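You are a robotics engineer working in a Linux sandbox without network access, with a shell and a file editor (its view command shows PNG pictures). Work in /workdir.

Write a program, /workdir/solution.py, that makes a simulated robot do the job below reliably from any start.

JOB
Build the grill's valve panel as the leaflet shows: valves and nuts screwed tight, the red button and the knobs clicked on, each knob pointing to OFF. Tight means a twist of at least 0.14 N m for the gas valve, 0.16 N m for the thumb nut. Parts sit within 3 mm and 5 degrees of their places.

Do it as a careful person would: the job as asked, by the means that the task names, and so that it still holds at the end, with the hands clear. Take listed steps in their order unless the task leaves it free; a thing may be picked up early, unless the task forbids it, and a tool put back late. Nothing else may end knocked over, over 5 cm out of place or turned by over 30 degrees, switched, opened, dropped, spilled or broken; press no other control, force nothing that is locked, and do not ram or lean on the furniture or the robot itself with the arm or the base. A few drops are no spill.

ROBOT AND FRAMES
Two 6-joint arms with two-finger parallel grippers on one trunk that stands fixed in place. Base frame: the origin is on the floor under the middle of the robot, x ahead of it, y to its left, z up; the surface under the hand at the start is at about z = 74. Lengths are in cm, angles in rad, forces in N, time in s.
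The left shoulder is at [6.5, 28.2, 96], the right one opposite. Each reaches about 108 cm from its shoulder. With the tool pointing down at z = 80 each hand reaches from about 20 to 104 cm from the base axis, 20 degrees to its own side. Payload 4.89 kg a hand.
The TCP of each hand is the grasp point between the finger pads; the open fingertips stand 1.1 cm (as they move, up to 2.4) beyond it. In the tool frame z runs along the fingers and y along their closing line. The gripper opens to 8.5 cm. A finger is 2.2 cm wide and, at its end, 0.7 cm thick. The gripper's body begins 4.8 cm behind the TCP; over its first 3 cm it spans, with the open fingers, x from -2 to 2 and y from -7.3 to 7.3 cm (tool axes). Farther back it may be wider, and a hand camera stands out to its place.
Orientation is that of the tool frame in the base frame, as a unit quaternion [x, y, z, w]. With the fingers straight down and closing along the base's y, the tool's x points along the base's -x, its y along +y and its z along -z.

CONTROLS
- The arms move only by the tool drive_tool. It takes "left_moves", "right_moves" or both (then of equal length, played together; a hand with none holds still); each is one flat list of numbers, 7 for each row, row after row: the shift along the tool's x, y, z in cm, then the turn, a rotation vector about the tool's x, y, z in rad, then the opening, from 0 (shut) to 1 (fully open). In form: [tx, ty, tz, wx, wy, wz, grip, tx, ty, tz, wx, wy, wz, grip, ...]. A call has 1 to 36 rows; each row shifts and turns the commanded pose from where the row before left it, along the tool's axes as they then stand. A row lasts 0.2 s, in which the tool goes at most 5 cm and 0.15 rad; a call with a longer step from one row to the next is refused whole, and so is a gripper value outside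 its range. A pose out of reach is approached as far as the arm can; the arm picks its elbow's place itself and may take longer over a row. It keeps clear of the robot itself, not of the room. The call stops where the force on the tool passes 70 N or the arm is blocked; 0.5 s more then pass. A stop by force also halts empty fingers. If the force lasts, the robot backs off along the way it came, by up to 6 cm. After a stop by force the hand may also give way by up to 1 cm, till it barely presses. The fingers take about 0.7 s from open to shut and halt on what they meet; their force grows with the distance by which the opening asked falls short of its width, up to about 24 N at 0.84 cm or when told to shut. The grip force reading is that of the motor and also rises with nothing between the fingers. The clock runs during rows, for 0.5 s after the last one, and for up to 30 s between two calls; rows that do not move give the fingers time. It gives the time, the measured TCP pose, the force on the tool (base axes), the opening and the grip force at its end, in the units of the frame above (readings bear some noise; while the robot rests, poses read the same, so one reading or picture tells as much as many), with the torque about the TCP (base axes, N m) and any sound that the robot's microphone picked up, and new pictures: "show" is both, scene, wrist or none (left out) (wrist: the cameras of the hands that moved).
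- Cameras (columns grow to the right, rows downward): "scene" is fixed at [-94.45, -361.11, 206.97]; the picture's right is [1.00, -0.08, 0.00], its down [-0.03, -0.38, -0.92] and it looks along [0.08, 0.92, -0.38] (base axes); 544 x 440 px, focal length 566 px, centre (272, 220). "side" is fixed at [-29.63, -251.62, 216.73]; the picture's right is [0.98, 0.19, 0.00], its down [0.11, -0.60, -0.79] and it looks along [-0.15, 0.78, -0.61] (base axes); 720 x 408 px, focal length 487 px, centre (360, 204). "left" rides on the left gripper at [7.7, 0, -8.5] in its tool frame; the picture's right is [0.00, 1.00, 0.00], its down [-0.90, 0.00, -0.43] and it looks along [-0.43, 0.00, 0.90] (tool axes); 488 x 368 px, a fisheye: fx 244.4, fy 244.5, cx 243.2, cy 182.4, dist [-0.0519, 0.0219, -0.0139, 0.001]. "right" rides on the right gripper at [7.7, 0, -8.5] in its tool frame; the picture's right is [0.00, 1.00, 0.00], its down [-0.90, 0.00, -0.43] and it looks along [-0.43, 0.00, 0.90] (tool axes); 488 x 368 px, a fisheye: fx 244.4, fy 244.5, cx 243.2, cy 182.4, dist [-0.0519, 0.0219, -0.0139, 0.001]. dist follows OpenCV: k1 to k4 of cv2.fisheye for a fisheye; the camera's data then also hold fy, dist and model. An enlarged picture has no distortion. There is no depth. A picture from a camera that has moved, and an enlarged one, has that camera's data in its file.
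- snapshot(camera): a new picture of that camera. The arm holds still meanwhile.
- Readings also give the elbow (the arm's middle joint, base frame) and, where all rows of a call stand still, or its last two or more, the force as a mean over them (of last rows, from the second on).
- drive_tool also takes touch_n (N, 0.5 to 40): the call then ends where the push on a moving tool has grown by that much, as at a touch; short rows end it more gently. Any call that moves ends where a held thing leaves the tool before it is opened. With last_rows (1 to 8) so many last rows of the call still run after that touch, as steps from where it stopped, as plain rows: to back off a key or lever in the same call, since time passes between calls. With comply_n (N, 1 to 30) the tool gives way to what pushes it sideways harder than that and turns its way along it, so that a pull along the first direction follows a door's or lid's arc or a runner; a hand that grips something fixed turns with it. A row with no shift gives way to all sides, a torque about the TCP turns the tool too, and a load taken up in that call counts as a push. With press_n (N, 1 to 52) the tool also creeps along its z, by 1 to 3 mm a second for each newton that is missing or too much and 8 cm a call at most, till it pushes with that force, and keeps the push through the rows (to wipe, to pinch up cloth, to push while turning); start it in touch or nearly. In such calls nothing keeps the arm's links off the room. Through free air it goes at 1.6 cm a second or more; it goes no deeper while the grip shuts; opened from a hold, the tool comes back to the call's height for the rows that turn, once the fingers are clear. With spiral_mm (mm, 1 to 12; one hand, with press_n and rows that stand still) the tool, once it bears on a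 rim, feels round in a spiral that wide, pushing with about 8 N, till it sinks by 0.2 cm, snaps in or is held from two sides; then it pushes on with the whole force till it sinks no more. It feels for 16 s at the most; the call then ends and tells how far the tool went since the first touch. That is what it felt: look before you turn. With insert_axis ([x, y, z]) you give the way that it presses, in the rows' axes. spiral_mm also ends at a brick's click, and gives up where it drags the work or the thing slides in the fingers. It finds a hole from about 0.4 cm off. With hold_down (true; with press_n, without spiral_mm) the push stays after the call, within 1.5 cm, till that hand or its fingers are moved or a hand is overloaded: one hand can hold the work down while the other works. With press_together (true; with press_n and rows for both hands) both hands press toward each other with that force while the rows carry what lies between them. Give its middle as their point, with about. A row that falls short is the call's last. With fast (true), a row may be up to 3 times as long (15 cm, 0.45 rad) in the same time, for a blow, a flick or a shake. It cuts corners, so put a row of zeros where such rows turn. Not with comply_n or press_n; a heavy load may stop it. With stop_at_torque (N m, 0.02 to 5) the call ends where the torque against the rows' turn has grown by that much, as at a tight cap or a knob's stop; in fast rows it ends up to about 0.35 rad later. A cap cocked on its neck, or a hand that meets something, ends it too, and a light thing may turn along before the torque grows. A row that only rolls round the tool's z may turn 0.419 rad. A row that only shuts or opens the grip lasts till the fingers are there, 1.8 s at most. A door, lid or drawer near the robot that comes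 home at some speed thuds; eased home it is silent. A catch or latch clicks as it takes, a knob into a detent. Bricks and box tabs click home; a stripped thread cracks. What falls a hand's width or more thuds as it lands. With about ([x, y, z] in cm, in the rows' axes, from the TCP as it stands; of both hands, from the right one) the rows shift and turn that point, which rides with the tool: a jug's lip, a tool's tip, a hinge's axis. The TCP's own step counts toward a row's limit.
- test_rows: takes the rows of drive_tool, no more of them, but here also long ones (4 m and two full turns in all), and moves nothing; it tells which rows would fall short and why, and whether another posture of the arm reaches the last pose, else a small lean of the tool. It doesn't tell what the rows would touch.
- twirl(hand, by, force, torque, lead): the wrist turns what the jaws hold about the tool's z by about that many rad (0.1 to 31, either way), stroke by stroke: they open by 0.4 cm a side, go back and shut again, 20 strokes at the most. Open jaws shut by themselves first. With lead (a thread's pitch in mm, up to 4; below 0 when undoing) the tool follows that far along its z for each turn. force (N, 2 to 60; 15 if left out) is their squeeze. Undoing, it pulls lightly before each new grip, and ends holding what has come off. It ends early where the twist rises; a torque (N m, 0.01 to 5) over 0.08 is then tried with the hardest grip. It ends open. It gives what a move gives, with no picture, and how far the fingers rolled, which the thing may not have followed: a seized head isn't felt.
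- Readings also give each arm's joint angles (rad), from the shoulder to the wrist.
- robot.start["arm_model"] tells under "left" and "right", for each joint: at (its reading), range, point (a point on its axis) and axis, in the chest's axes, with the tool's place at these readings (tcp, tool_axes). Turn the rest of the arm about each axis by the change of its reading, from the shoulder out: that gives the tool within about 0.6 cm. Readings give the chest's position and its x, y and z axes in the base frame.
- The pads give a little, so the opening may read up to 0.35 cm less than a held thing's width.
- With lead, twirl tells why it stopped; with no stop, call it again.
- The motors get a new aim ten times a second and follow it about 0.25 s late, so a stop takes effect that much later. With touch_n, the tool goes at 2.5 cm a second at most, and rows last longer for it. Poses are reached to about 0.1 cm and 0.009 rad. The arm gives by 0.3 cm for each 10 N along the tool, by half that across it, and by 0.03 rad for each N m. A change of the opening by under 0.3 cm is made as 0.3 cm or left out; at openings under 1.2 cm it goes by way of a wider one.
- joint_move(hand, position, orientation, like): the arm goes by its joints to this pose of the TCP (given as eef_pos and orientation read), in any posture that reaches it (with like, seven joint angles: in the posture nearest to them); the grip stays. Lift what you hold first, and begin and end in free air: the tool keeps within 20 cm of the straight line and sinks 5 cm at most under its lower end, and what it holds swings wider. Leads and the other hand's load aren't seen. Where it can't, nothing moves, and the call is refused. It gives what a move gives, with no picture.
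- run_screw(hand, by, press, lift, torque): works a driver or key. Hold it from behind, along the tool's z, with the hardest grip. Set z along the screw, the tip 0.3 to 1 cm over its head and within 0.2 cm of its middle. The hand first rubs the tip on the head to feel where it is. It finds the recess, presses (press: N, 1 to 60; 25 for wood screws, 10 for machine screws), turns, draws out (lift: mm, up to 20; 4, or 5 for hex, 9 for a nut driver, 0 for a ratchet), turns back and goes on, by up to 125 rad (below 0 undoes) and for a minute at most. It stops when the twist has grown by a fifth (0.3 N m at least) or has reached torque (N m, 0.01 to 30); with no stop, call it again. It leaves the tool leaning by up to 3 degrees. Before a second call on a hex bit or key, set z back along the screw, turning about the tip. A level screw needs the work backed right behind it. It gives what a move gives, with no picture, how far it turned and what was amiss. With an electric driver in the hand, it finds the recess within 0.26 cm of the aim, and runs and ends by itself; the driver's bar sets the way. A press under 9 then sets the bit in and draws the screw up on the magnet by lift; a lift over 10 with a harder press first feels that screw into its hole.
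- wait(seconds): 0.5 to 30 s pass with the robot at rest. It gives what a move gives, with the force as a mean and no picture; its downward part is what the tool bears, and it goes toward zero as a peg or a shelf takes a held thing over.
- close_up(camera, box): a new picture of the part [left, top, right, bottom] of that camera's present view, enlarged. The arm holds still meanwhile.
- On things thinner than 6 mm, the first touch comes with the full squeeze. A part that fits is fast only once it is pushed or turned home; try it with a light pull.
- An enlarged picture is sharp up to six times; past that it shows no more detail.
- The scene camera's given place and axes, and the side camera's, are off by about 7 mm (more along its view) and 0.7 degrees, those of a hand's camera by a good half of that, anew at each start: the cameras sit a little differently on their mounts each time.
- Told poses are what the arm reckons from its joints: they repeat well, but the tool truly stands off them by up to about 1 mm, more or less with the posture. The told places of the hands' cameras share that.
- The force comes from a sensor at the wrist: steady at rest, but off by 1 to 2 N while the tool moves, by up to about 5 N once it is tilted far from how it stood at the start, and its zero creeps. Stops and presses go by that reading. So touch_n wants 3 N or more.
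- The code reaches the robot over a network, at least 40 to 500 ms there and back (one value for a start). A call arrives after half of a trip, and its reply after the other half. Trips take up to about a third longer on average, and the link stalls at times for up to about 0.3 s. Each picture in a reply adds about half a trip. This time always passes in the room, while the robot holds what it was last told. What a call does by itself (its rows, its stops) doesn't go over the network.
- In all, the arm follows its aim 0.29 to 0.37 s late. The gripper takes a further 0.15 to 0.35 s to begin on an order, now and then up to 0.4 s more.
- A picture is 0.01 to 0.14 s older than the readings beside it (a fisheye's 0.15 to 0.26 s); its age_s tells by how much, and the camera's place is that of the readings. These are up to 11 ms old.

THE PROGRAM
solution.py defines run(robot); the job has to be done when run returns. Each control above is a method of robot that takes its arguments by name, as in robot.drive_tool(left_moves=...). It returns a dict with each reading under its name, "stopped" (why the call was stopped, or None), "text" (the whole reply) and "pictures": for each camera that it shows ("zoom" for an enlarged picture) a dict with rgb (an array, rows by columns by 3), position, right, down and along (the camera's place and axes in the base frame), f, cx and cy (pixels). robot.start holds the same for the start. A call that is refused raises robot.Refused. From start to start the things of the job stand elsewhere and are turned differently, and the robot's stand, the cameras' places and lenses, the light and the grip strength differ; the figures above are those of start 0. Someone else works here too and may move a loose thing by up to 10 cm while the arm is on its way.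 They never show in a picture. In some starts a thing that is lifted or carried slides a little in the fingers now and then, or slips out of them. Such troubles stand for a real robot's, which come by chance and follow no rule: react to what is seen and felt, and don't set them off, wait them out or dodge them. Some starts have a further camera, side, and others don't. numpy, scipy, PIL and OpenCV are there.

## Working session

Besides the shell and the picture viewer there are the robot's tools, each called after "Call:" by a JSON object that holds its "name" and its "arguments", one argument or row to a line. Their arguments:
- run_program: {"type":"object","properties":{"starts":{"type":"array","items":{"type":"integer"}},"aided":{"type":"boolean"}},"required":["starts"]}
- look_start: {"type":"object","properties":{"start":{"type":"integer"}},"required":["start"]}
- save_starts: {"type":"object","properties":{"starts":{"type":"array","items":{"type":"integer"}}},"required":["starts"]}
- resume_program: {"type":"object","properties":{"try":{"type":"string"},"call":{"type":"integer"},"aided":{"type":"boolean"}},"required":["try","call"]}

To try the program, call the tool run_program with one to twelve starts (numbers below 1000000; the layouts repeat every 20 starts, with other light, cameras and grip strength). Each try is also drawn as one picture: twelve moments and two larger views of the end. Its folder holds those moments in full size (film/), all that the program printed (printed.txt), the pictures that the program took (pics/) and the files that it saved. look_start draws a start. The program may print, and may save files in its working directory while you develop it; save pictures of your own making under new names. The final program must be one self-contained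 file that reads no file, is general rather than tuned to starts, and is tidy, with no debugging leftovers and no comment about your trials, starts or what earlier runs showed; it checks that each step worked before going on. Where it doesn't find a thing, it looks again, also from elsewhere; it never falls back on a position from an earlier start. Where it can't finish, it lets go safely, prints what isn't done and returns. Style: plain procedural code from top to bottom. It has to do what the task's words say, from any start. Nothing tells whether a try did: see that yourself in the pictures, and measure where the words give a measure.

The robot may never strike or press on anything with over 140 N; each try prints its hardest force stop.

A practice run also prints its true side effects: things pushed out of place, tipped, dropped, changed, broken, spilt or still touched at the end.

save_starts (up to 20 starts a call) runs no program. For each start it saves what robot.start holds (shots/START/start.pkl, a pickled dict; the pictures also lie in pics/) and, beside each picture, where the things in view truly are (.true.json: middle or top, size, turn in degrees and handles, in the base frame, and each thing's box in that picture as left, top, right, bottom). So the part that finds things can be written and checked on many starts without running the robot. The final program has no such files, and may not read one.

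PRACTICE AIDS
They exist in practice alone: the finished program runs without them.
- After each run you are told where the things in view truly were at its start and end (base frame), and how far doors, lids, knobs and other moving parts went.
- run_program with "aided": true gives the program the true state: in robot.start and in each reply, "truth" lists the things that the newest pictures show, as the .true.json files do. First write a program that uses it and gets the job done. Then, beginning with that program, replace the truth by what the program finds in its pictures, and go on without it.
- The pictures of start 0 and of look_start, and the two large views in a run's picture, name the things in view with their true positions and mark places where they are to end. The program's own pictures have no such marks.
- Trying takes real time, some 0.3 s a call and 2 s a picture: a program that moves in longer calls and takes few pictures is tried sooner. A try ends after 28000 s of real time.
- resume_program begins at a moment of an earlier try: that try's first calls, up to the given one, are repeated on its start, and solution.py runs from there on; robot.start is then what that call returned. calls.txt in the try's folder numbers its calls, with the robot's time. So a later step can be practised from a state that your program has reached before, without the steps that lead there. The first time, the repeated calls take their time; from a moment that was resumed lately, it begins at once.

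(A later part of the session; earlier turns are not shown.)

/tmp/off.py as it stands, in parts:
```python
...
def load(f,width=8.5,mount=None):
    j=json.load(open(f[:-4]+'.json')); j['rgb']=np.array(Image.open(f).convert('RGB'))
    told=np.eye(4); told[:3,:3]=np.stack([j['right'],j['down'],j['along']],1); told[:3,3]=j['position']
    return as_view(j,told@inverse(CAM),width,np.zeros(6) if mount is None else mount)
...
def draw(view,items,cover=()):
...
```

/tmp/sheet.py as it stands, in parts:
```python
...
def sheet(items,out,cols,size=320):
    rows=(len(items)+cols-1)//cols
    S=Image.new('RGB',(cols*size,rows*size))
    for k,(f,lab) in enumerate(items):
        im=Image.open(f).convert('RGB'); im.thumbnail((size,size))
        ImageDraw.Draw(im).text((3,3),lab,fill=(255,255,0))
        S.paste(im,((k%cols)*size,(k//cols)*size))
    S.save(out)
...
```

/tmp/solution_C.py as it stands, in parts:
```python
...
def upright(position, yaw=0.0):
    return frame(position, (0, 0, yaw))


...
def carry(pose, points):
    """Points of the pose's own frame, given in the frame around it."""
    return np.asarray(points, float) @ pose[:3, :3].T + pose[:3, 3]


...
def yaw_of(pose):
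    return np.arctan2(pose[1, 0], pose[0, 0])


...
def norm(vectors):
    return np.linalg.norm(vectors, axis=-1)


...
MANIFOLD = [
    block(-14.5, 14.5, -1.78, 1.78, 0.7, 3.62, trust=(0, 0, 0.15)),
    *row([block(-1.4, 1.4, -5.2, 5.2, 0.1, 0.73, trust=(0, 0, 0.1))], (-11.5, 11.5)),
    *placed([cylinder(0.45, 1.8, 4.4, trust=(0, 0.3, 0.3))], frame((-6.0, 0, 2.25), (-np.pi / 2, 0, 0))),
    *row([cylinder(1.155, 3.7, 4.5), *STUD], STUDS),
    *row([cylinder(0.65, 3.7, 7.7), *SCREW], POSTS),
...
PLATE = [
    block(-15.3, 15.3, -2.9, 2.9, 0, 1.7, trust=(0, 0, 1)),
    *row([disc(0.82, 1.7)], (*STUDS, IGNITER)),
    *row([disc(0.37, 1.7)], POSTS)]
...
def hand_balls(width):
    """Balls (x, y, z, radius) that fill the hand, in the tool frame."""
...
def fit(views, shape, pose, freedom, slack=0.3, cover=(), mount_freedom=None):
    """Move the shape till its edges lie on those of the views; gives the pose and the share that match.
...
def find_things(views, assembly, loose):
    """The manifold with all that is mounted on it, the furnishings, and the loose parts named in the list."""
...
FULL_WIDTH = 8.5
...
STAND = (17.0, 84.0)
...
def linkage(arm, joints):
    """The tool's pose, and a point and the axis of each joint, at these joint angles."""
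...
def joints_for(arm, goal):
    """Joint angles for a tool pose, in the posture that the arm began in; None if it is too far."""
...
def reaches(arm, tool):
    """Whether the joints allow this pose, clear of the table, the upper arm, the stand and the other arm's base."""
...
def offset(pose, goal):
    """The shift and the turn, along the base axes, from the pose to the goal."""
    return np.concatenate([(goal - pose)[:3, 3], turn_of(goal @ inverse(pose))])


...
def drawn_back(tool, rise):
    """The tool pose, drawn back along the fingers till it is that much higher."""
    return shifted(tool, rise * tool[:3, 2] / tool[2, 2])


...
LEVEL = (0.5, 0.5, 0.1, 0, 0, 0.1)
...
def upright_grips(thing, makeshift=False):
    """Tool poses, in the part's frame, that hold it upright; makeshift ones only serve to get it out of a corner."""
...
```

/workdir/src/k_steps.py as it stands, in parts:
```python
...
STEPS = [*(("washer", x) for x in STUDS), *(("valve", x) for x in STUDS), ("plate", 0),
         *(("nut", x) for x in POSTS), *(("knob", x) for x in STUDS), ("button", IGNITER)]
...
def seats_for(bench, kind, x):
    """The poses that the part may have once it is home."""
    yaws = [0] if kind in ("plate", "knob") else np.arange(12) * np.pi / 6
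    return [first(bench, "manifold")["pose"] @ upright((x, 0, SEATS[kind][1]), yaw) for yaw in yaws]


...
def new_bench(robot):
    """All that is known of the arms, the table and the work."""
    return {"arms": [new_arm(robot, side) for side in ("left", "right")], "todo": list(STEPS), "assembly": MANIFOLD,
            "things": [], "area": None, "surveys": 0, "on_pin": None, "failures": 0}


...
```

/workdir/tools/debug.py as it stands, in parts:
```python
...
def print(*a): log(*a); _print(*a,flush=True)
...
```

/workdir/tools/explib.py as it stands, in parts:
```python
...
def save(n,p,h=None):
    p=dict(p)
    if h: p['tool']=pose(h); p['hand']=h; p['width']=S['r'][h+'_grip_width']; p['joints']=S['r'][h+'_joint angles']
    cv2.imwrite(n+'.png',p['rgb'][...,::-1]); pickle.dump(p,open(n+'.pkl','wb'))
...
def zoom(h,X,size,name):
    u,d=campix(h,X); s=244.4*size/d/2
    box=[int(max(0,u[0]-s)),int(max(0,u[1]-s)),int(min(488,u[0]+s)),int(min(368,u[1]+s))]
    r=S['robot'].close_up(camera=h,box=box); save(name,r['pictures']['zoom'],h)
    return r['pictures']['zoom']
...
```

View /workdir/runs/043_start505/film.png

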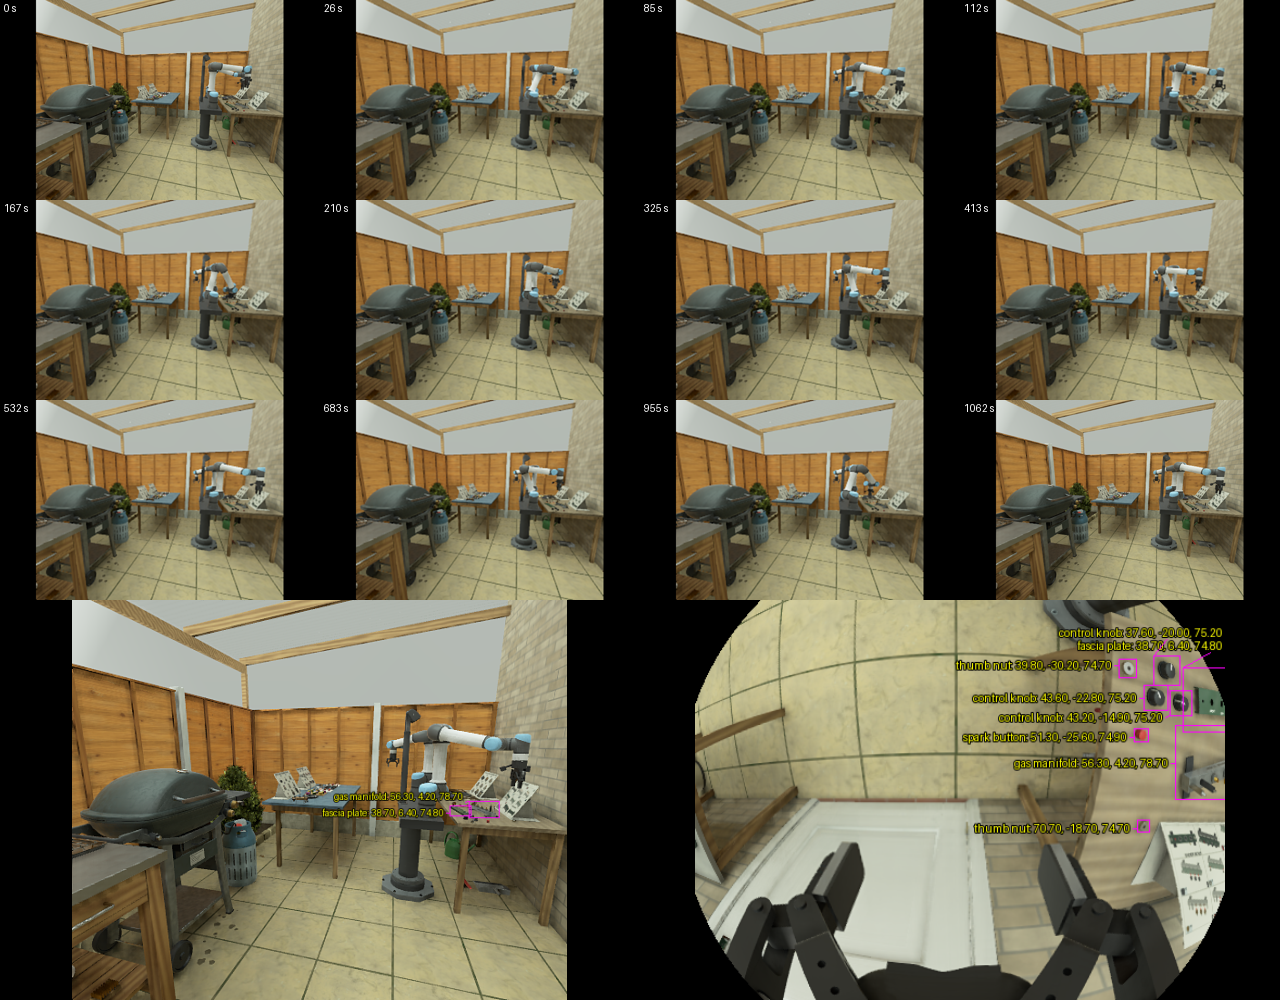

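View /workdir/runs/043_start507/film.png

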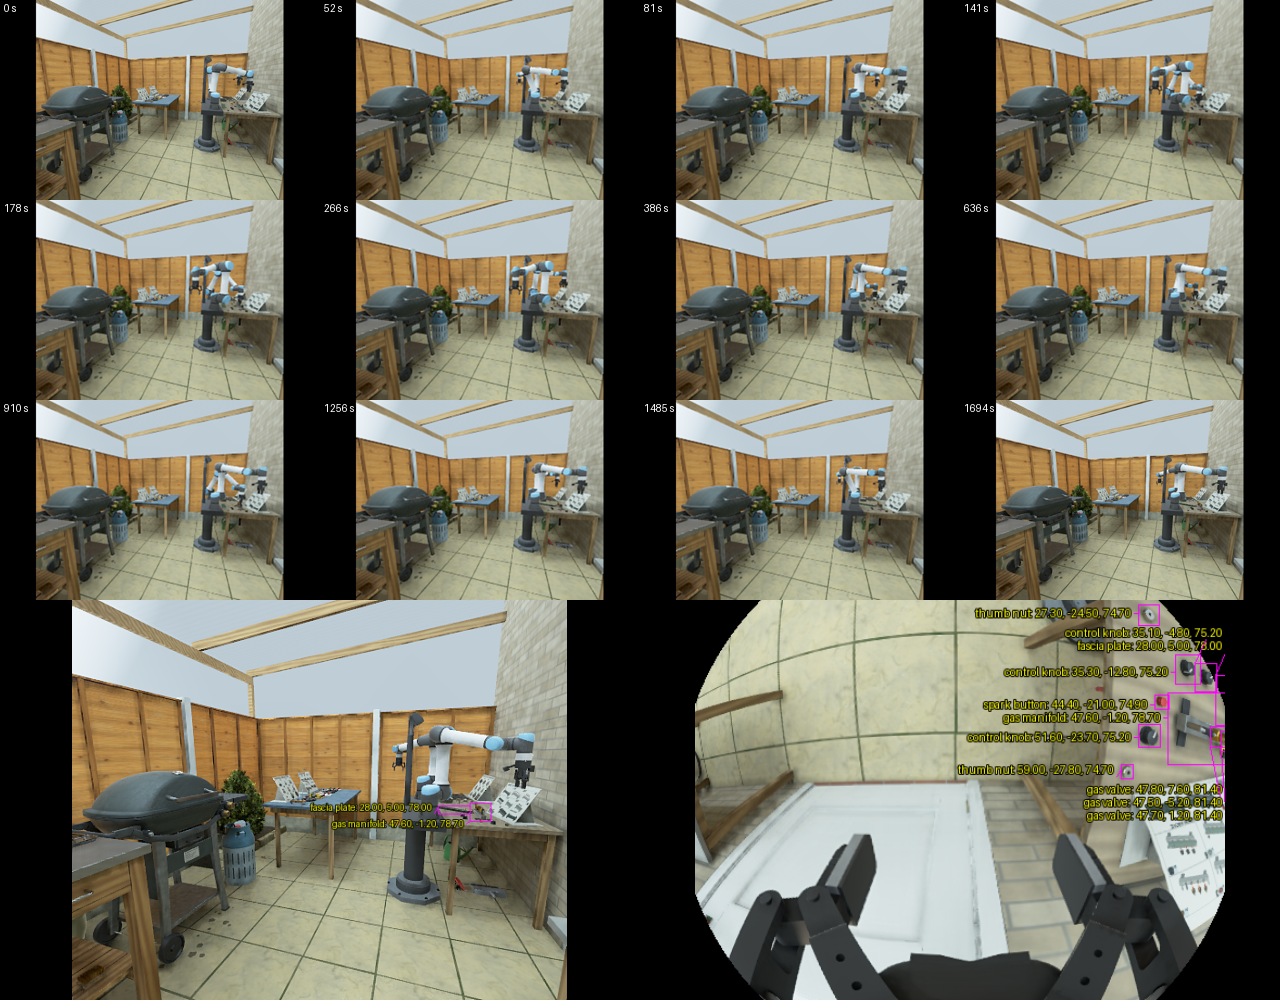

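```bash
cd /workdir && cat /tmp/off.py; cat /tmp/sheet.py; ls runs/043_start505 runs/043_start505/pics | head -80; head -60 runs/043_start505/calls.txt | cut -c1-220
```

```text
import sys,glob,json,pickle
sys.path.insert(0,'/workdir')
from PIL import Image
exec(''.join(open(f).read() for f in sorted(glob.glob('/workdir/src/*.py'))))
np.set_printoptions(precision=2,suppress=True,linewidth=170)
CAM=np.eye(4); CAM[:3,:3]=Rotation.from_matrix(np.array([[0,1,0],[-0.9024,0,-0.4308],[-0.4308,0,0.9024]]).T).as_matrix(); CAM[:3,3]=(7.7,0,-8.5)
def load(f,width=8.5,mount=None):
    j=json.load(open(f[:-4]+'.json')); j['rgb']=np.array(Image.open(f).convert('RGB'))
    told=np.eye(4); told[:3,:3]=np.stack([j['right'],j['down'],j['along']],1); told[:3,3]=j['position']
    return as_view(j,told@inverse(CAM),width,np.zeros(6) if mount is None else mount)
def rundir(s): return glob.glob('/workdir/runs/03[789]_start%d'%s)[0]
def survey_views(s,k=0):
    p=[f for f in sorted(glob.glob(rundir(s)+'/pics/*.png')) if 'zoom' not in f and '/000_' not in f]
    return [load(f) for f in p[8*k:8*k+8]]
def zooms(s): return [f for f in sorted(glob.glob(rundir(s)+'/pics/*zoom.png'))]
def calibrated(s):
    V=survey_views(s); M={'right':np.zeros(6),'left':np.zeros(6)}
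    for v in V[:4]: v['mount']=M['left']
    for v in V[4:]: v['mount']=M['right']
    plate=[t for t in find_things(V,MANIFOLD,[k for k,_ in STEPS]) if t['kind']=='plate'][0]; pose=plate['pose']
    for side,fs in (('right',zooms(s)[:8]),('left',zooms(s)[8:16])):
        pose,m=fit([load(f,8.5,M[side]) for f in fs],PLATE,pose,(1,1,.15,0,0,.1),0.7,mount_freedom=(.4,.4,.4,.01,.01,.01))
    return V,M,find_things(V,MANIFOLD,[k for k,_ in STEPS])
def draw(view,items,cover=()):
    im=view['rgb'].copy()
    for shape,pose in items:
        pts,px,n,tr,sc=visible_edges(view,shape,pose,cover)
        if len(px)==0: continue
        off,sure=edge_offsets(view,px,n,np.maximum(0.02*sc,0.9))
        for p,q in zip(px,sure): cv2.circle(im,tuple(np.round(p*16).astype(int)),20,(0,255,0) if q>0.4 else (255,0,255),-1,cv2.LINE_AA,4)
    return cv2.resize(im,(450,450))
import sys,glob,re
from PIL import Image,ImageDraw
def sheet(items,out,cols,size=320):
    rows=(len(items)+cols-1)//cols
    S=Image.new('RGB',(cols*size,rows*size))
    for k,(f,lab) in enumerate(items):
        im=Image.open(f).convert('RGB'); im.thumbnail((size,size))
        ImageDraw.Draw(im).text((3,3),lab,fill=(255,255,0))
        S.paste(im,((k%cols)*size,(k//cols)*size))
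    S.save(out)
def pics(s):
    d=glob.glob('/workdir/runs/03[78]_start%d'%s)[0]
    return sorted(glob.glob(d+'/pics/*.png'))
if __name__=='__main__':
    it=[]
    for s in range(210,220):
        for f in pics(s)[-2:]: it.append((f,'%d %s'%(s,f.split('/')[-1])))
    sheet(it,'/tmp/endB.png',4,380)
    it=[]
    for s in range(200,210):
        for f in pics(s)[-2:]: it.append((f,'%d %s'%(s,f.split('/')[-1])))
    sheet(it,'/tmp/endA.png',4,380)
runs/043_start505:
calls.txt
film
film.png
pics
printed.txt
solution.py

runs/043_start505/pics:
000_left.json
000_left.png
000_right.json
000_right.png
000_scene.json
000_scene.png
000_side.json
000_side.png
004_left.json
004_left.png
006_left.json
006_left.png
009_left.json
009_left.png
011_left.json
011_left.png
015_right.json
015_right.png
018_right.json
018_right.png
020_right.json
020_right.png
023_right.json
023_right.png
027_zoom.json
027_zoom.png
028_zoom.json
028_zoom.png
031_zoom.json
031_zoom.png
032_zoom.json
032_zoom.png
035_zoom.json
035_zoom.png
036_zoom.json
036_zoom.png
038_zoom.json
038_zoom.png
039_zoom.json
039_zoom.png
048_left.json
048_left.png
051_left.json
051_left.png
053_left.json
053_left.png
056_left.json
056_left.png
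060_right.json
060_right.png
062_right.json
062_right.png
065_right.json
065_right.png
067_right.json
067_right.png
072_zoom.json
072_zoom.png
073_zoom.json
073_zoom.png
076_zoom.json
076_zoom.png
077_zoom.json
077_zoom.png
079_zoom.json
079_zoom.png
080_zoom.json
080_zoom.png
082_zoom.json
082_zoom.png
084_zoom.json
1 3.6 s drive_tool
2 6.0 s drive_tool
3 6.2 s snapshot
4 9.4 s drive_tool
5 9.7 s snapshot
6 12.5 s drive_tool
7 12.8 s snapshot
8 15.8 s drive_tool
9 16.0 s snapshot
10 19.1 s drive_tool
11 22.0 s drive_tool
12 22.2 s snapshot
13 25.5 s drive_tool
14 25.9 s snapshot
15 28.7 s drive_tool
16 28.9 s snapshot
17 31.9 s drive_tool
18 32.2 s snapshot
19 57.1 s drive_tool
20 61.5 s drive_tool
21 61.7 s close_up
22 62.1 s close_up
23 66.6 s drive_tool
24 66.9 s close_up
25 67.2 s close_up
26 71.7 s drive_tool
27 71.9 s close_up
28 72.4 s close_up
29 75.1 s drive_tool
30 75.3 s close_up
31 75.7 s close_up
32 77.7 s drive_tool
33 79.8 s drive_tool
34 84.7 s drive_tool
35 91.1 s drive_tool
36 94.6 s drive_tool
37 94.9 s snapshot
38 98.0 s drive_tool
39 98.2 s snapshot
40 101.9 s drive_tool
41 102.2 s snapshot
42 105.2 s drive_tool
43 105.5 s snapshot
44 108.7 s drive_tool
45 112.5 s drive_tool
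46 112.7 s snapshot
47 115.7 s drive_tool
48 116.0 s snapshot
49 119.6 s drive_tool
50 119.8 s snapshot
51 123.0 s drive_tool
52 123.2 s snapshot
53 147.4 s drive_tool
54 148.7 s drive_tool
55 153.2 s drive_tool
56 153.4 s close_up
57 153.8 s close_up
58 158.3 s drive_tool
59 158.6 s close_up
60 158.9 s close_up
```

```bash
cd /workdir && cat > /tmp/s505.py <<'E'
import sys; sys.path.insert(0,'/tmp')
from sheet import sheet
import glob
z=sorted(glob.glob('/workdir/runs/043_start505/pics/*zoom.png'))
sheet([(f,f.split('/')[-1]) for f in z[:16]],'/tmp/a.png',4,330)
p=sorted(glob.glob('/workdir/runs/043_start507/pics/*.png'))
print([f.split('/')[-1][:-4] for f in p][:140])
E
python /tmp/s505.py
```

```text
['000_left', '000_right', '000_scene', '000_side', '004_left', '006_left', '009_left', '011_left', '015_right', '018_right', '020_right', '023_right', '027_zoom', '028_zoom', '031_zoom', '032_zoom', '034_zoom', '035_zoom', '038_zoom', '039_zoom', '046_zoom', '047_zoom', '049_zoom', '050_zoom', '053_zoom', '054_zoom', '058_zoom', '059_zoom', '062_zoom', '069_zoom', '080_zoom', '081_zoom', '082_zoom', '085_zoom', '092_zoom', '099_zoom', '100_zoom', '101_zoom', '104_zoom', '111_zoom', '117_zoom', '118_zoom', '119_zoom', '122_zoom', '129_zoom', '135_zoom', '146_left', '148_left', '150_left', '152_left', '157_right', '159_right', '161_right', '163_right', '167_zoom', '169_zoom', '171_zoom', '174_zoom', '176_zoom', '178_zoom', '181_zoom', '183_zoom', '185_zoom', '188_zoom', '194_zoom', '201_zoom', '207_zoom', '214_zoom', '220_zoom', '231_zoom', '232_zoom', '233_zoom', '235_zoom', '241_zoom', '248_zoom', '254_zoom', '266_zoom', '267_zoom', '268_zoom', '270_zoom', '276_zoom', '287_zoom', '288_zoom', '289_zoom', '291_zoom', '292_zoom', '300_zoom', '310_zoom', '311_zoom', '318_left',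 '320_left', '322_left', '324_left', '328_right', '330_right', '332_right', '334_right', '337_zoom', '338_zoom', '344_left', '347_left', '349_left', '351_left', '354_right', '356_right', '358_right', '360_right', '363_zoom', '364_zoom', '371_left', '373_left', '375_left', '377_left', '380_right', '382_right', '384_right', '386_right', '389_zoom', '390_zoom', '397_left', '399_left', '401_left', '403_left', '406_right', '408_right', '410_right', '412_right', '415_zoom', '416_zoom', '424_left', '426_left', '428_left', '430_left', '433_right', '435_right', '437_right', '439_right', '442_zoom', '443_zoom', '450_left']
```

View /tmp/a.png

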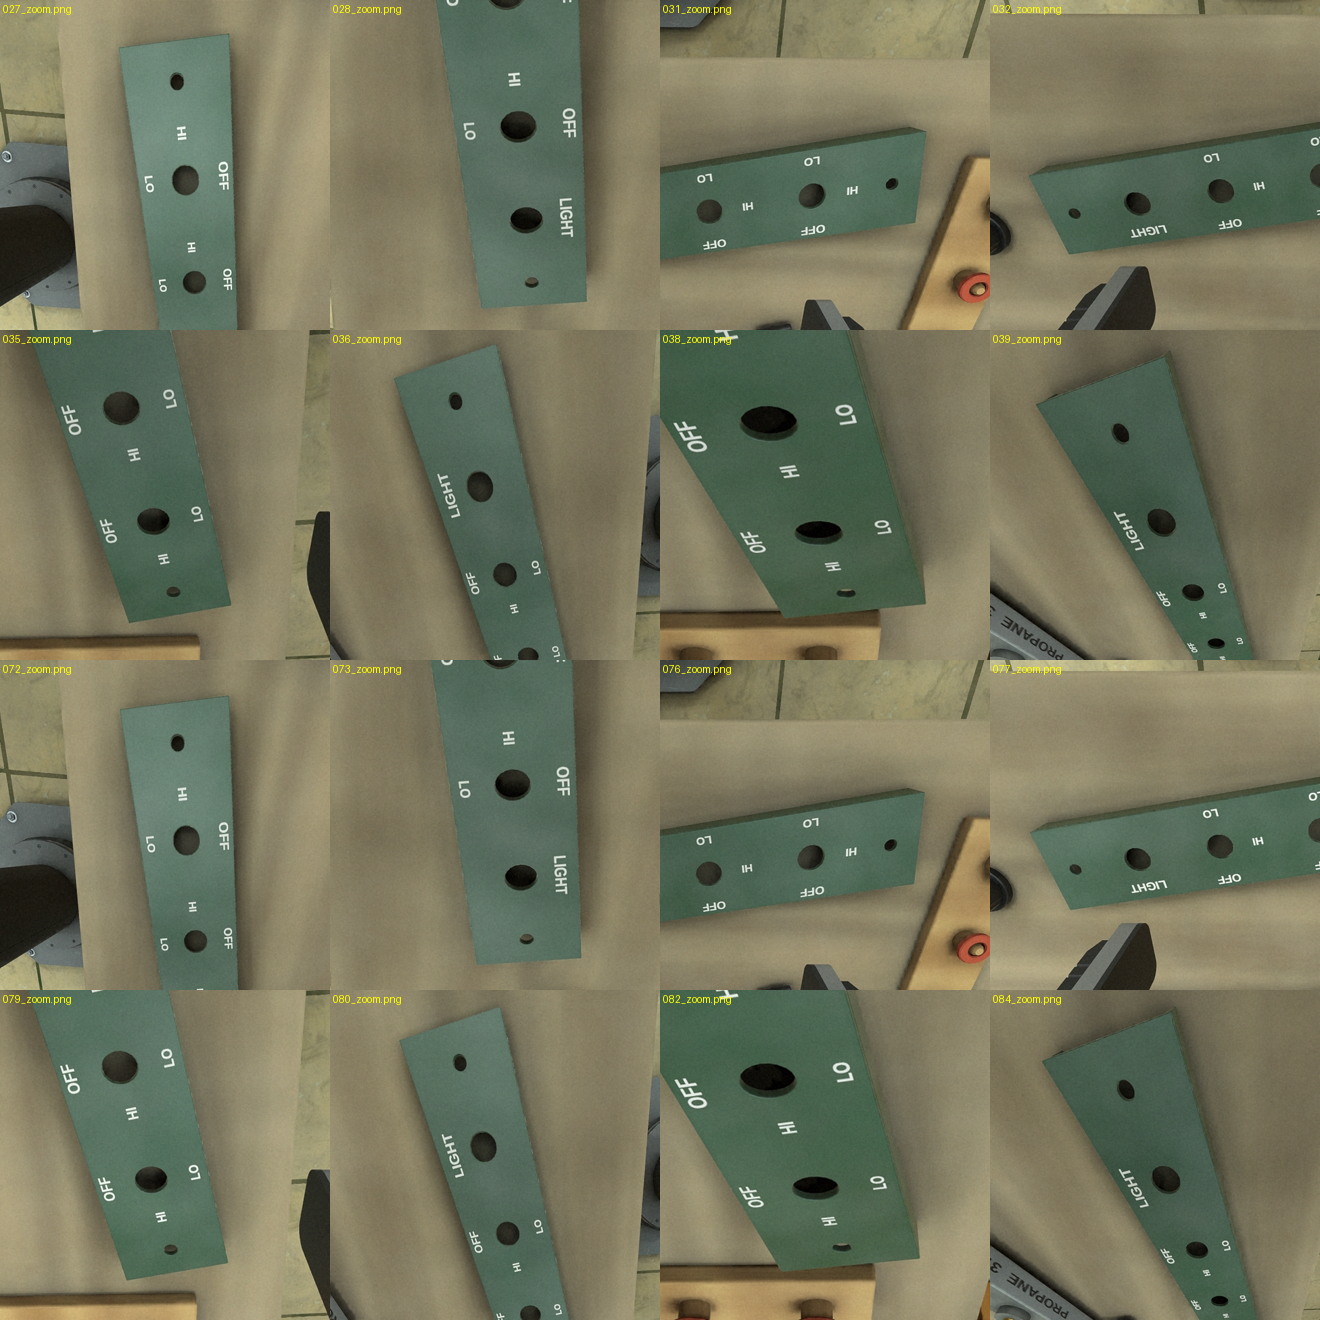

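```bash
cd /workdir && cat > /tmp/c505.py <<'E'
exec(open('/tmp/off.py').read())
d='/workdir/runs/043_start505'
P=[f for f in sorted(glob.glob(d+'/pics/*.png')) if 'zoom' not in f and '/000_' not in f]
Z=sorted(glob.glob(d+'/pics/*zoom.png'))
np.set_printoptions(precision=3)
for k in (0,1):
    V=[load(f) for f in P[8*k:8*k+8]]
    th=find_things(V,MANIFOLD,[k for k,_ in STEPS]); plate=[t for t in th if t['kind']=='plate'][0]
    print(plate['pose'][:3,3],np.degrees(yaw_of(plate['pose'])),plate['match'])
    M=np.zeros(6)
    views=[load(f,8.5,M) for f in Z[8*k:8*k+8]]
    pose,m=fit(views,PLATE,plate['pose'],(1,1,.15,0,0,.1),0.7,mount_freedom=(.4,.4,.4,.01,.01,.01))
    print('joint',pose[:3,3],np.degrees(yaw_of(pose)),m,M)
    for i in range(4):
        own,mm=fit(views[2*i:2*i+2],PLATE,pose,LEVEL,0.15)
        print('  ',mm,offset(pose,own))
    if k==0:
        ims=[draw(v,[(PLATE,pose)]) for v in views]
        Image.fromarray(np.vstack([np.hstack(ims[:4]),np.hstack(ims[4:])])).save('/tmp/a.png')
E
python /tmp/c505.py
```

```text
[37.51   6.869 74.245] -80.81721023009457 0.6131899348047299
joint [38.049  6.614 74.384] -80.30817607800485 0.3549818669631727 [-0.544 -0.06  -0.35   0.     0.013 -0.001]
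   0.843659800702094 [ 0.012 -0.06  -0.092  0.     0.     0.   ]
   0.29192710710915676 [-0.075  0.011  0.125  0.     0.     0.011]
   0.20960181088759244 [-0.041  0.05   0.006  0.     0.     0.001]
   0.24809910314928538 [ 0.021  0.037  0.05   0.     0.    -0.004]
[37.622  6.93  74.336] -79.8471378621548 0.5368560931081032
joint [38.15   6.766 74.39 ] -79.5071353218882 0.334469162378064 [-0.109 -0.611  0.204 -0.021  0.003 -0.014]
   0.6019535937881673 [ 0.053 -0.16  -0.192  0.     0.    -0.001]
   0.3483605994483169 [ 0.046 -0.002 -0.016  0.     0.    -0.   ]
   0.2146672131239743 [-0.    -0.011  0.104  0.     0.     0.003]
   0.2953905348251644 [ 0.116  0.103  0.028  0.     0.    -0.003]
```

View /tmp/a.png

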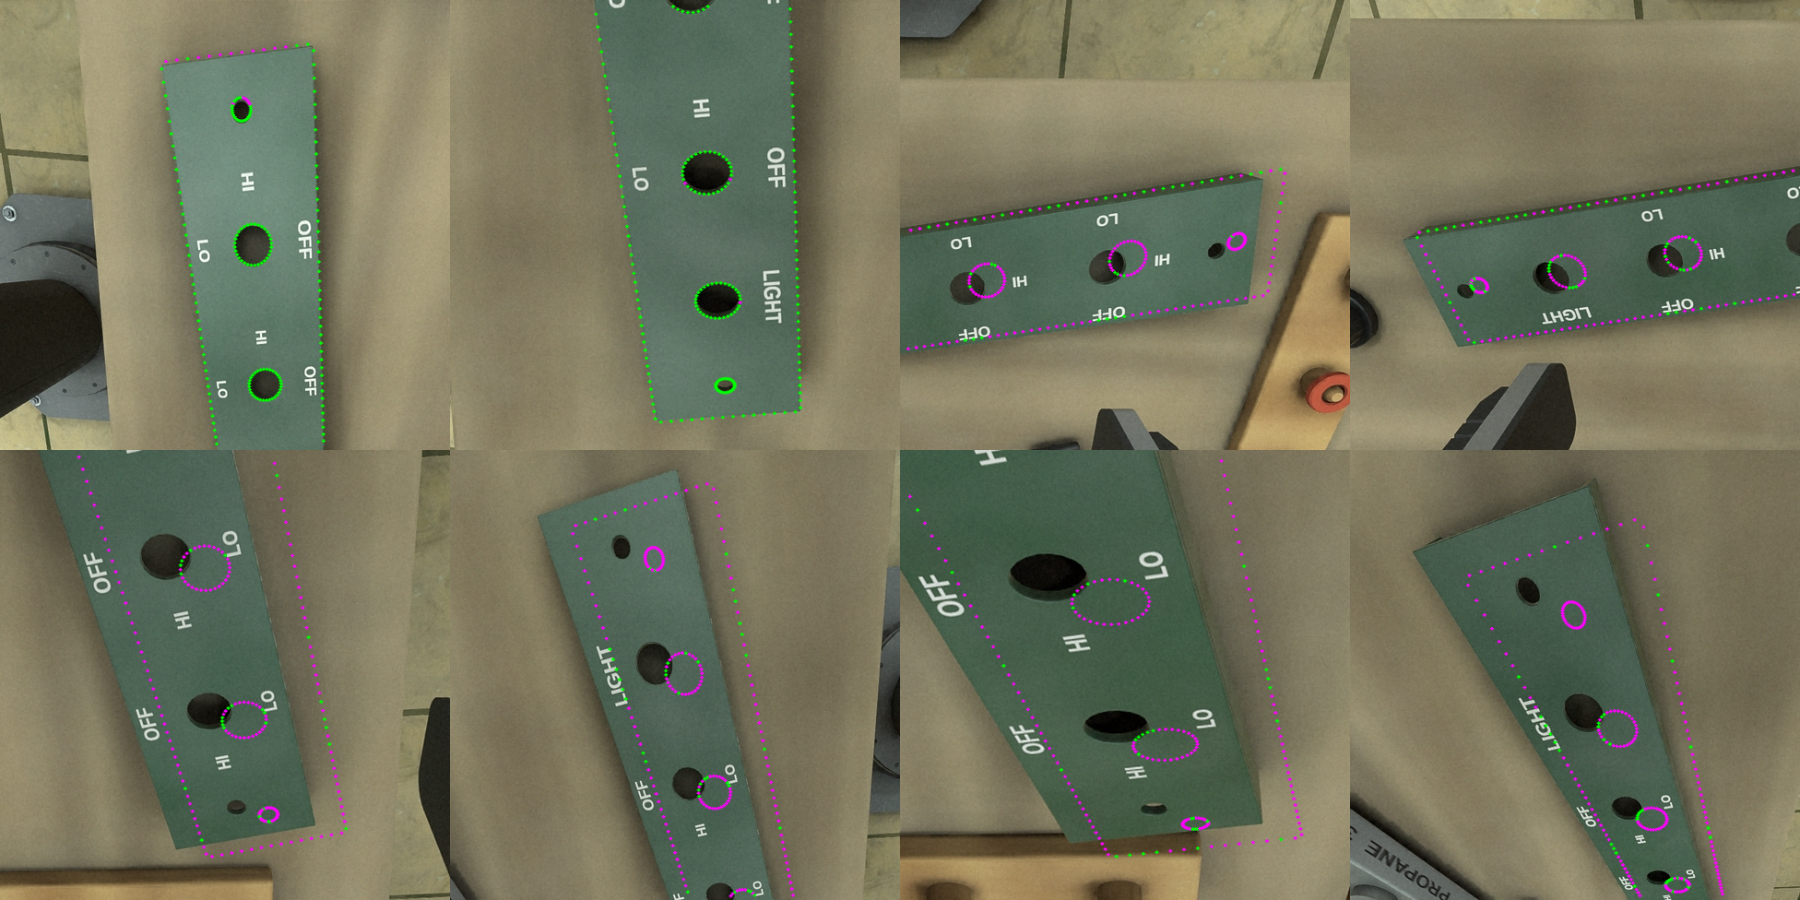

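```bash
cd /workdir && cat > /tmp/s507.py <<'E'
import sys; sys.path.insert(0,'/tmp')
from sheet import sheet
import glob
d='/workdir/runs/043_start507/pics/'
names=['011_left','020_right','027_zoom','031_zoom','150_left','152_left','161_right','163_right','310_zoom','311_zoom','322_left','324_left','332_right','334_right','337_zoom','338_zoom']
sheet([(d+n+'.png',n) for n in names],'/tmp/a.png',4,400)
E
python /tmp/s507.py
```

```text
(no output)
```

View /tmp/a.png

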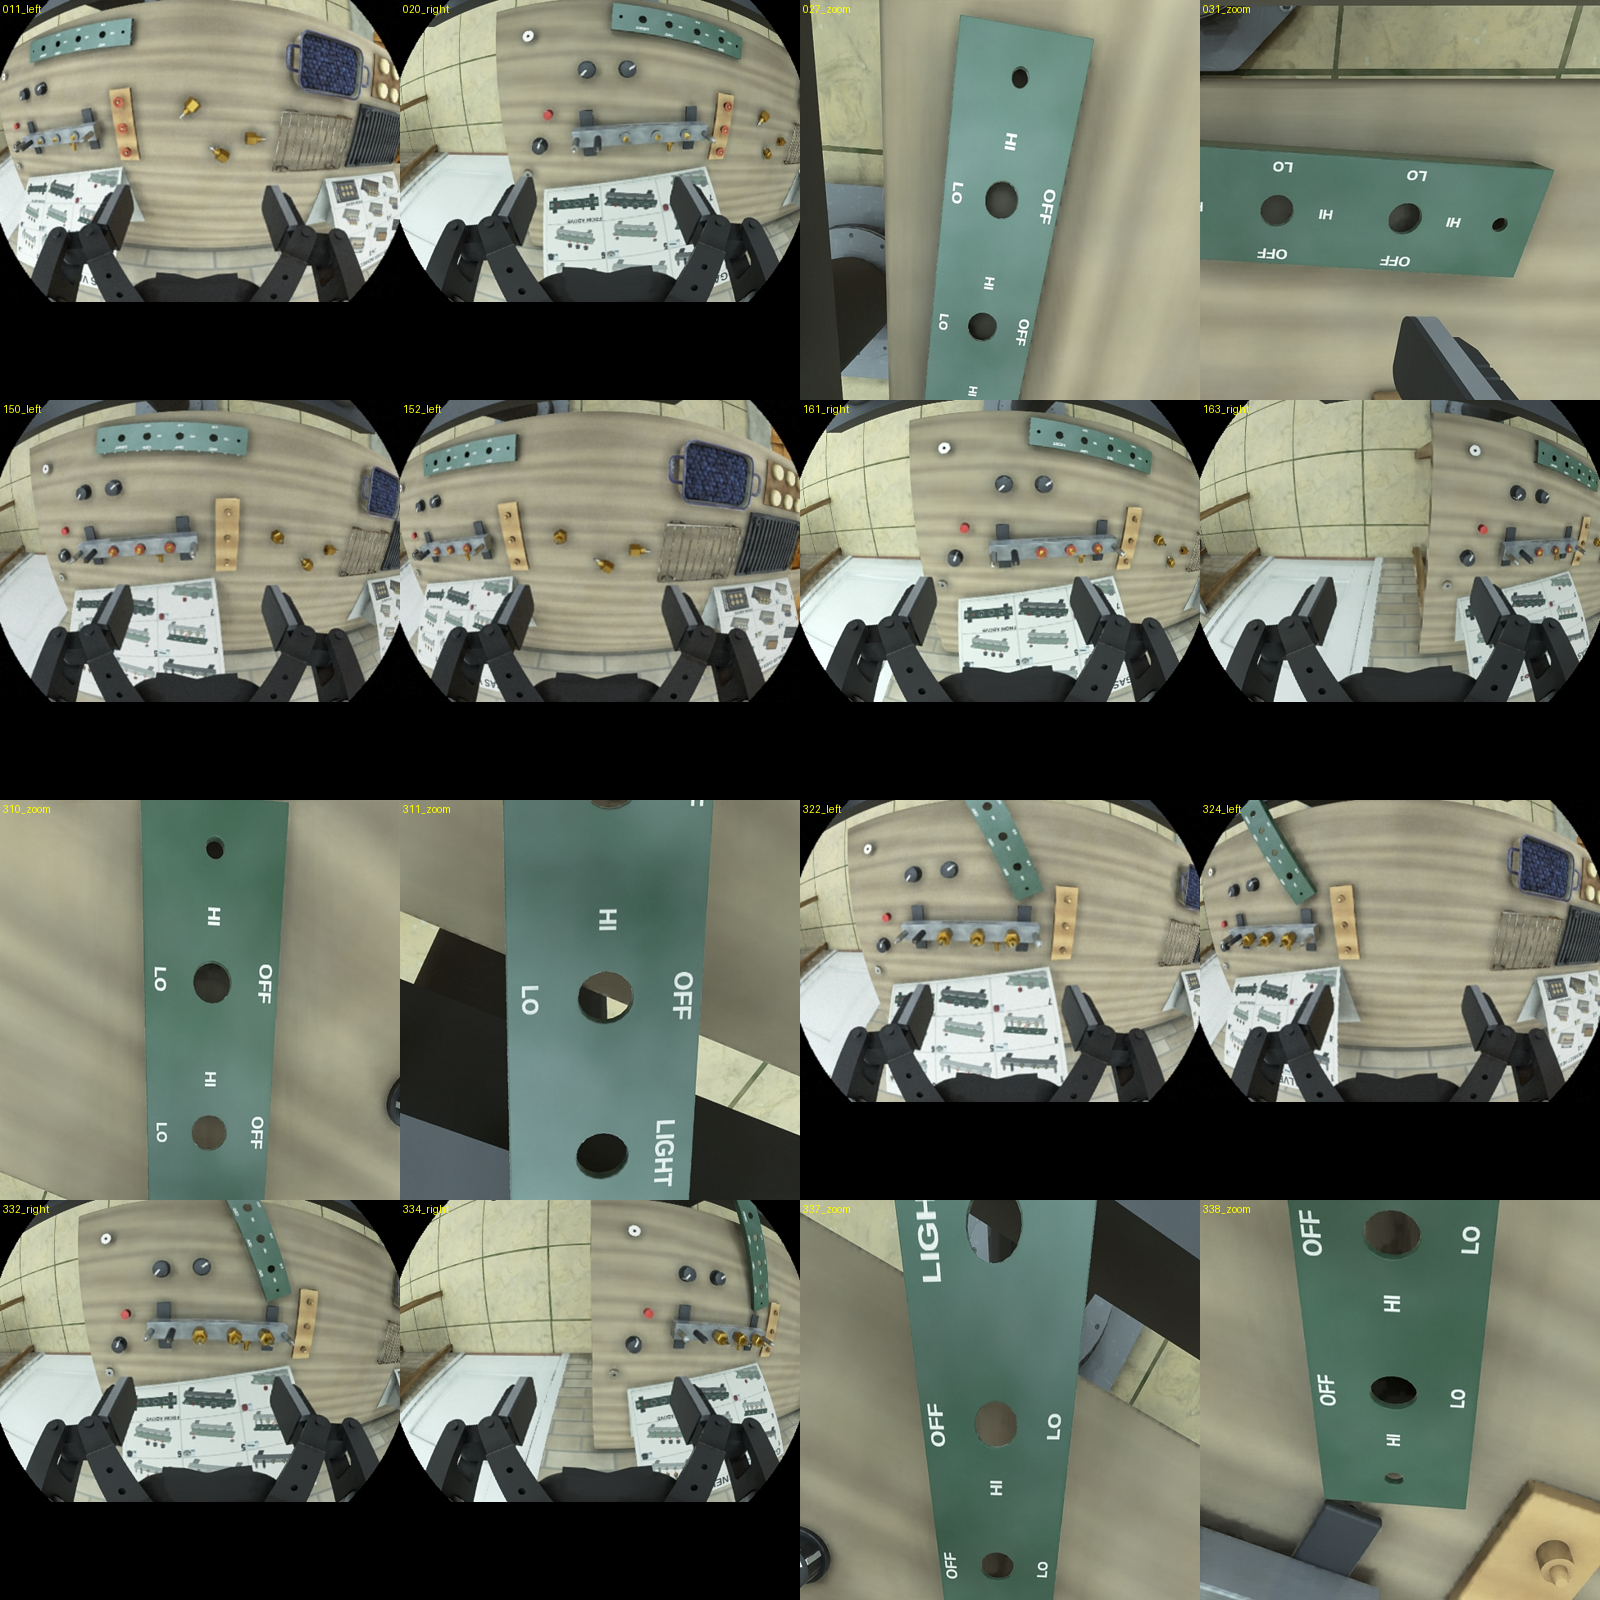

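```bash
cd /workdir && cat > /tmp/s507.py <<'E'
import sys; sys.path.insert(0,'/tmp')
from sheet import sheet
import glob,json
d='/workdir/runs/043_start507/pics/'
names=['287_zoom','288_zoom','289_zoom','291_zoom','292_zoom','300_zoom']
sheet([(d+n+'.png',n) for n in names],'/tmp/a.png',3,400)
for n in names+['310_zoom']:
    j=json.load(open(d+n+'.json')); print(n,j['position'],j['along'])
E
python /tmp/s507.py; sed -n 225,275p runs/043_start507/calls.txt | tr '\n' ';'
```

```text
287_zoom [40.52, -2.04, 94.96] [0.3829, -0.1758, -0.9069]
288_zoom [40.52, -2.04, 94.95] [0.3828, -0.1758, -0.907]
289_zoom [40.52, -2.04, 94.95] [0.3828, -0.1758, -0.907]
291_zoom [24.64, -0.41, 95.01] [0.0252, 0.4286, -0.9031]
292_zoom [24.63, -0.41, 95.01] [0.0252, 0.4287, -0.9031]
300_zoom [19.35, 1.39, 87.42] [0.3878, 0.1846, -0.9031]
310_zoom [33.42, 8.17, 94.47] [-0.3879, -0.1918, -0.9016]
225 762.9 s twirl;226 764.8 s drive_tool;227 766.5 s drive_tool;228 766.6 s close_up;229 767.0 s close_up;230 767.1 s close_up;231 775.0 s drive_tool;232 775.1 s close_up;233 777.4 s drive_tool;234 780.9 s drive_tool;235 782.8 s drive_tool;236 784.4 s drive_tool;237 789.2 s drive_tool;238 789.3 s close_up;239 791.0 s drive_tool;240 793.0 s drive_tool;241 794.9 s drive_tool;242 796.8 s drive_tool;243 862.9 s twirl;244 909.6 s twirl;245 911.3 s drive_tool;246 913.0 s drive_tool;247 913.1 s close_up;248 913.5 s close_up;249 913.6 s close_up;250 921.7 s drive_tool;251 921.8 s close_up;252 922.0 s close_up;253 924.0 s drive_tool;254 929.0 s drive_tool;255 931.3 s drive_tool;256 932.8 s drive_tool;257 939.2 s drive_tool;258 943.2 s drive_tool;259 944.5 s drive_tool;260 944.6 s close_up;261 946.6 s drive_tool;262 947.6 s drive_tool;263 949.6 s drive_tool;264 951.2 s drive_tool;265 959.4 s drive_tool;266 962.2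 s drive_tool;267 968.4 s drive_tool;268 975.3 s drive_tool;269 975.4 s close_up;270 975.6 s close_up;271 977.1 s drive_tool;272 979.2 s drive_tool;273 986.4 s drive_tool;274 987.5 s drive_tool;275 994.0 s drive_tool;
```

View /tmp/a.png

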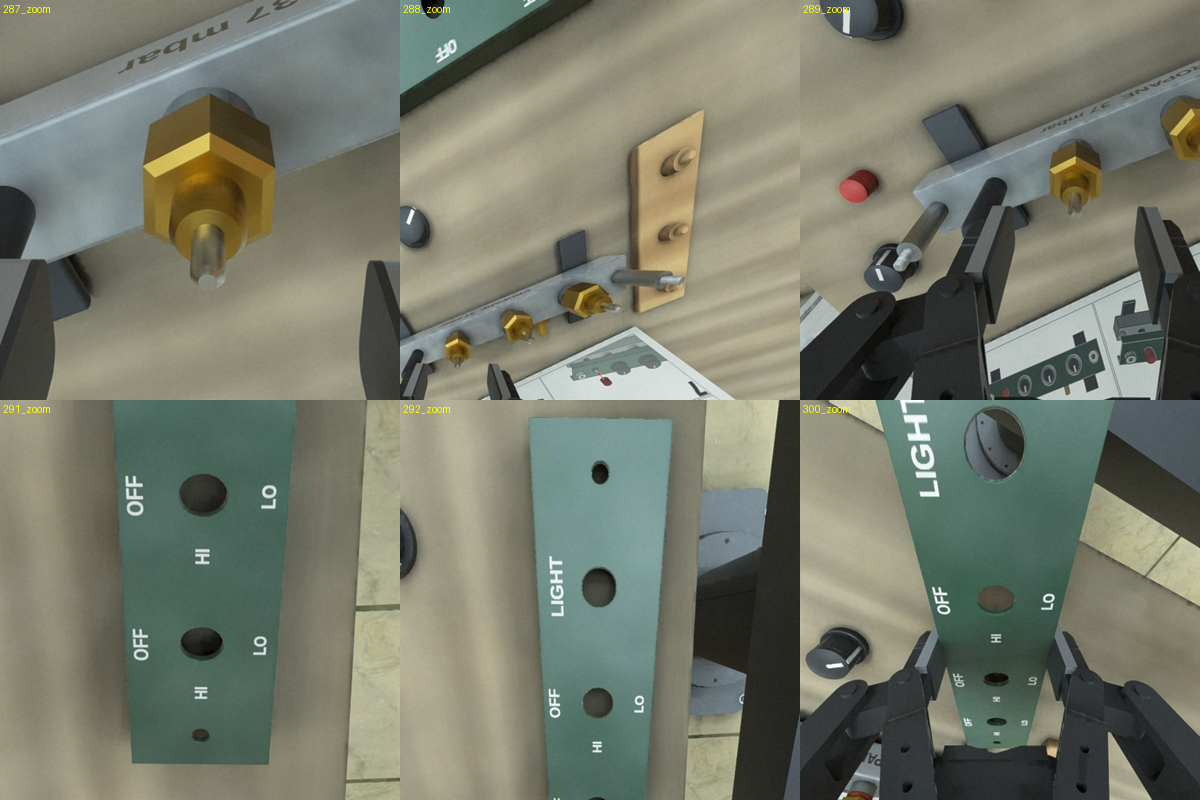

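```bash
cd /workdir && ls shots | head -50 | tr '\n' ' '; cat > /tmp/p507.py <<'E'
exec(open('/tmp/off.py').read())
import types
st=pickle.load(open('/workdir/shots/7/start.pkl','rb'))
robot=types.SimpleNamespace(start=st)
bench=new_bench(robot)
plate={'kind':'plate','shape':PLATE,'pose':upright((25.2,7.3,74),np.radians(-94))}
man={'kind':'manifold','shape':MANIFOLD,'pose':upright((47.6,-1.2,74),np.radians(-91))}
bench['things']=[plate,man]
seat=seats_for(bench,'plate',0)[0]
def why(arm,tool):
    joints=joints_for(arm,tool)
    if joints is None: return 'none'
    low, high = np.transpose(arm["model"]["range"])
    spare = np.array([0.1, 0.1, -1, 0.12, 0.1, 0.1, 0.15])
    _, points, axes = linkage(arm, joints)
    shoulder, upper_arm, wrist = points[1], np.cross(axes[3], np.cross(points[3] - points[1], axes[3])), points[4:]
    balls = hand_balls(FULL_WIDTH)
    middles, radii = carry(tool, balls[:, :3]), balls[:, 3:]
    return (reaches(arm,tool),'j',joints,np.minimum(joints-low-spare,high-spare-joints).min().round(2),'upper',(norm(middles[:, None] - np.linspace(shoulder, shoulder + upper_arm, 12)) - radii).min().round(1),'stand',np.all(np.any((middles - radii)[:, ::2] > STAND, 1)),'other',norm(wrist[:, :2] - arm["base"][:2] * (1, -1)).min().round(1))
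for arm in bench['arms']:
    print(arm['side'],arm['base'],np.transpose(arm['model']['range']))
    for g in upright_grips(plate):
        t=plate['pose']@g
        print('  cam',carry(t,(7.7,0,-8.5)))
        print('    pick',why(arm,t)); print('    back',why(arm,drawn_back(t,8))); print('    seat',why(arm,seat@g))
E
python /tmp/p507.py
```

```text
0 1 10 11 12 13 14 15 16 17 18 19 2 3 305 4 5 6 7 8 9 left [ 6.   42.   96.01] [[-2.97 -1.66  0.    0.03 -1.15 -2.97 -3.05]
 [ 2.97  1.95  0.    2.86  4.76  2.97  3.05]]
  cam [25.74 14.98 84.76]
    pick (np.True_, 'j', array([ 0.72,  0.29,  0.  ,  2.45,  2.75,  1.57, -0.92]), np.float64(0.29), 'upper', np.float64(28.4), 'stand', np.True_, 'other', np.float64(52.9))
    back (np.True_, 'j', array([ 0.72,  0.05,  0.  ,  2.39,  2.44,  1.57, -0.92]), np.float64(0.35), 'upper', np.float64(30.3), 'stand', np.True_, 'other', np.float64(52.9))
    seat (np.True_, 'j', array([ 0.58,  0.49,  0.  ,  1.84,  2.32,  1.57, -1.01]), np.float64(0.9), 'upper', np.float64(40.7), 'stand', np.True_, 'other', np.float64(57.0))
  cam [24.66 -0.38 84.76]
    pick (np.True_, 'j', array([0.72, 0.29, 0.  , 2.46, 2.75, 1.57, 2.22]), np.float64(0.29), 'upper', np.float64(28.4), 'stand', np.True_, 'other', np.float64(52.9))
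    back (np.True_, 'j', array([0.72, 0.05, 0.  , 2.39, 2.44, 1.57, 2.22]), np.float64(0.35), 'upper', np.float64(30.7), 'stand', np.True_, 'other', np.float64(52.9))
    seat (np.True_, 'j', array([0.58, 0.49, 0.  , 1.84, 2.32, 1.57, 2.13]), np.float64(0.77), 'upper', np.float64(40.7), 'stand', np.True_, 'other', np.float64(57.0))
right [  6.   -42.    96.01] [[-2.97 -1.66  0.    0.03 -1.15 -2.97 -3.05]
 [ 2.97  1.95  0.    2.86  4.76  2.97  3.05]]
  cam [25.74 14.98 84.76]
    pick (np.True_, 'j', array([0.94, 0.49, 0.  , 2.08, 2.57, 1.57, 2.58]), np.float64(0.32), 'upper', np.float64(37.0), 'stand', np.True_, 'other', np.float64(39.7))
    back (np.True_, 'j', array([0.94, 0.32, 0.  , 2.03, 2.36, 1.57, 2.58]), np.float64(0.32), 'upper', np.float64(38.5), 'stand', np.True_, 'other', np.float64(39.7))
    seat (np.True_, 'j', array([0.54, 0.45, 0.  , 1.89, 2.34, 1.57, 2.13]), np.float64(0.77), 'upper', np.float64(40.2), 'stand', np.True_, 'other', np.float64(58.6))
  cam [24.66 -0.38 84.76]
    pick (np.True_, 'j', array([ 0.94,  0.49,  0.  ,  2.08,  2.57,  1.57, -0.56]), np.float64(0.66), 'upper', np.float64(37.0), 'stand', np.True_, 'other', np.float64(39.7))
    back (np.True_, 'j', array([ 0.94,  0.32,  0.  ,  2.04,  2.36,  1.57, -0.56]), np.float64(0.71), 'upper', np.float64(38.5), 'stand', np.True_, 'other', np.float64(39.7))
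    seat (np.True_, 'j', array([ 0.54,  0.45,  0.  ,  1.89,  2.34,  1.57, -1.01]), np.float64(0.85), 'upper', np.float64(40.2), 'stand', np.True_, 'other', np.float64(58.6))
```

Call:
{"name": "save_starts", "arguments": {
  "starts": [505,507]
}}

```text
shots/505: start.pkl, pics/000_scene.true.json, pics/000_right.true.json, pics/000_left.true.json, pics/000_side.true.json
shots/507: start.pkl, pics/000_scene.true.json, pics/000_right.true.json, pics/000_left.true.json, pics/000_side.true.json
```

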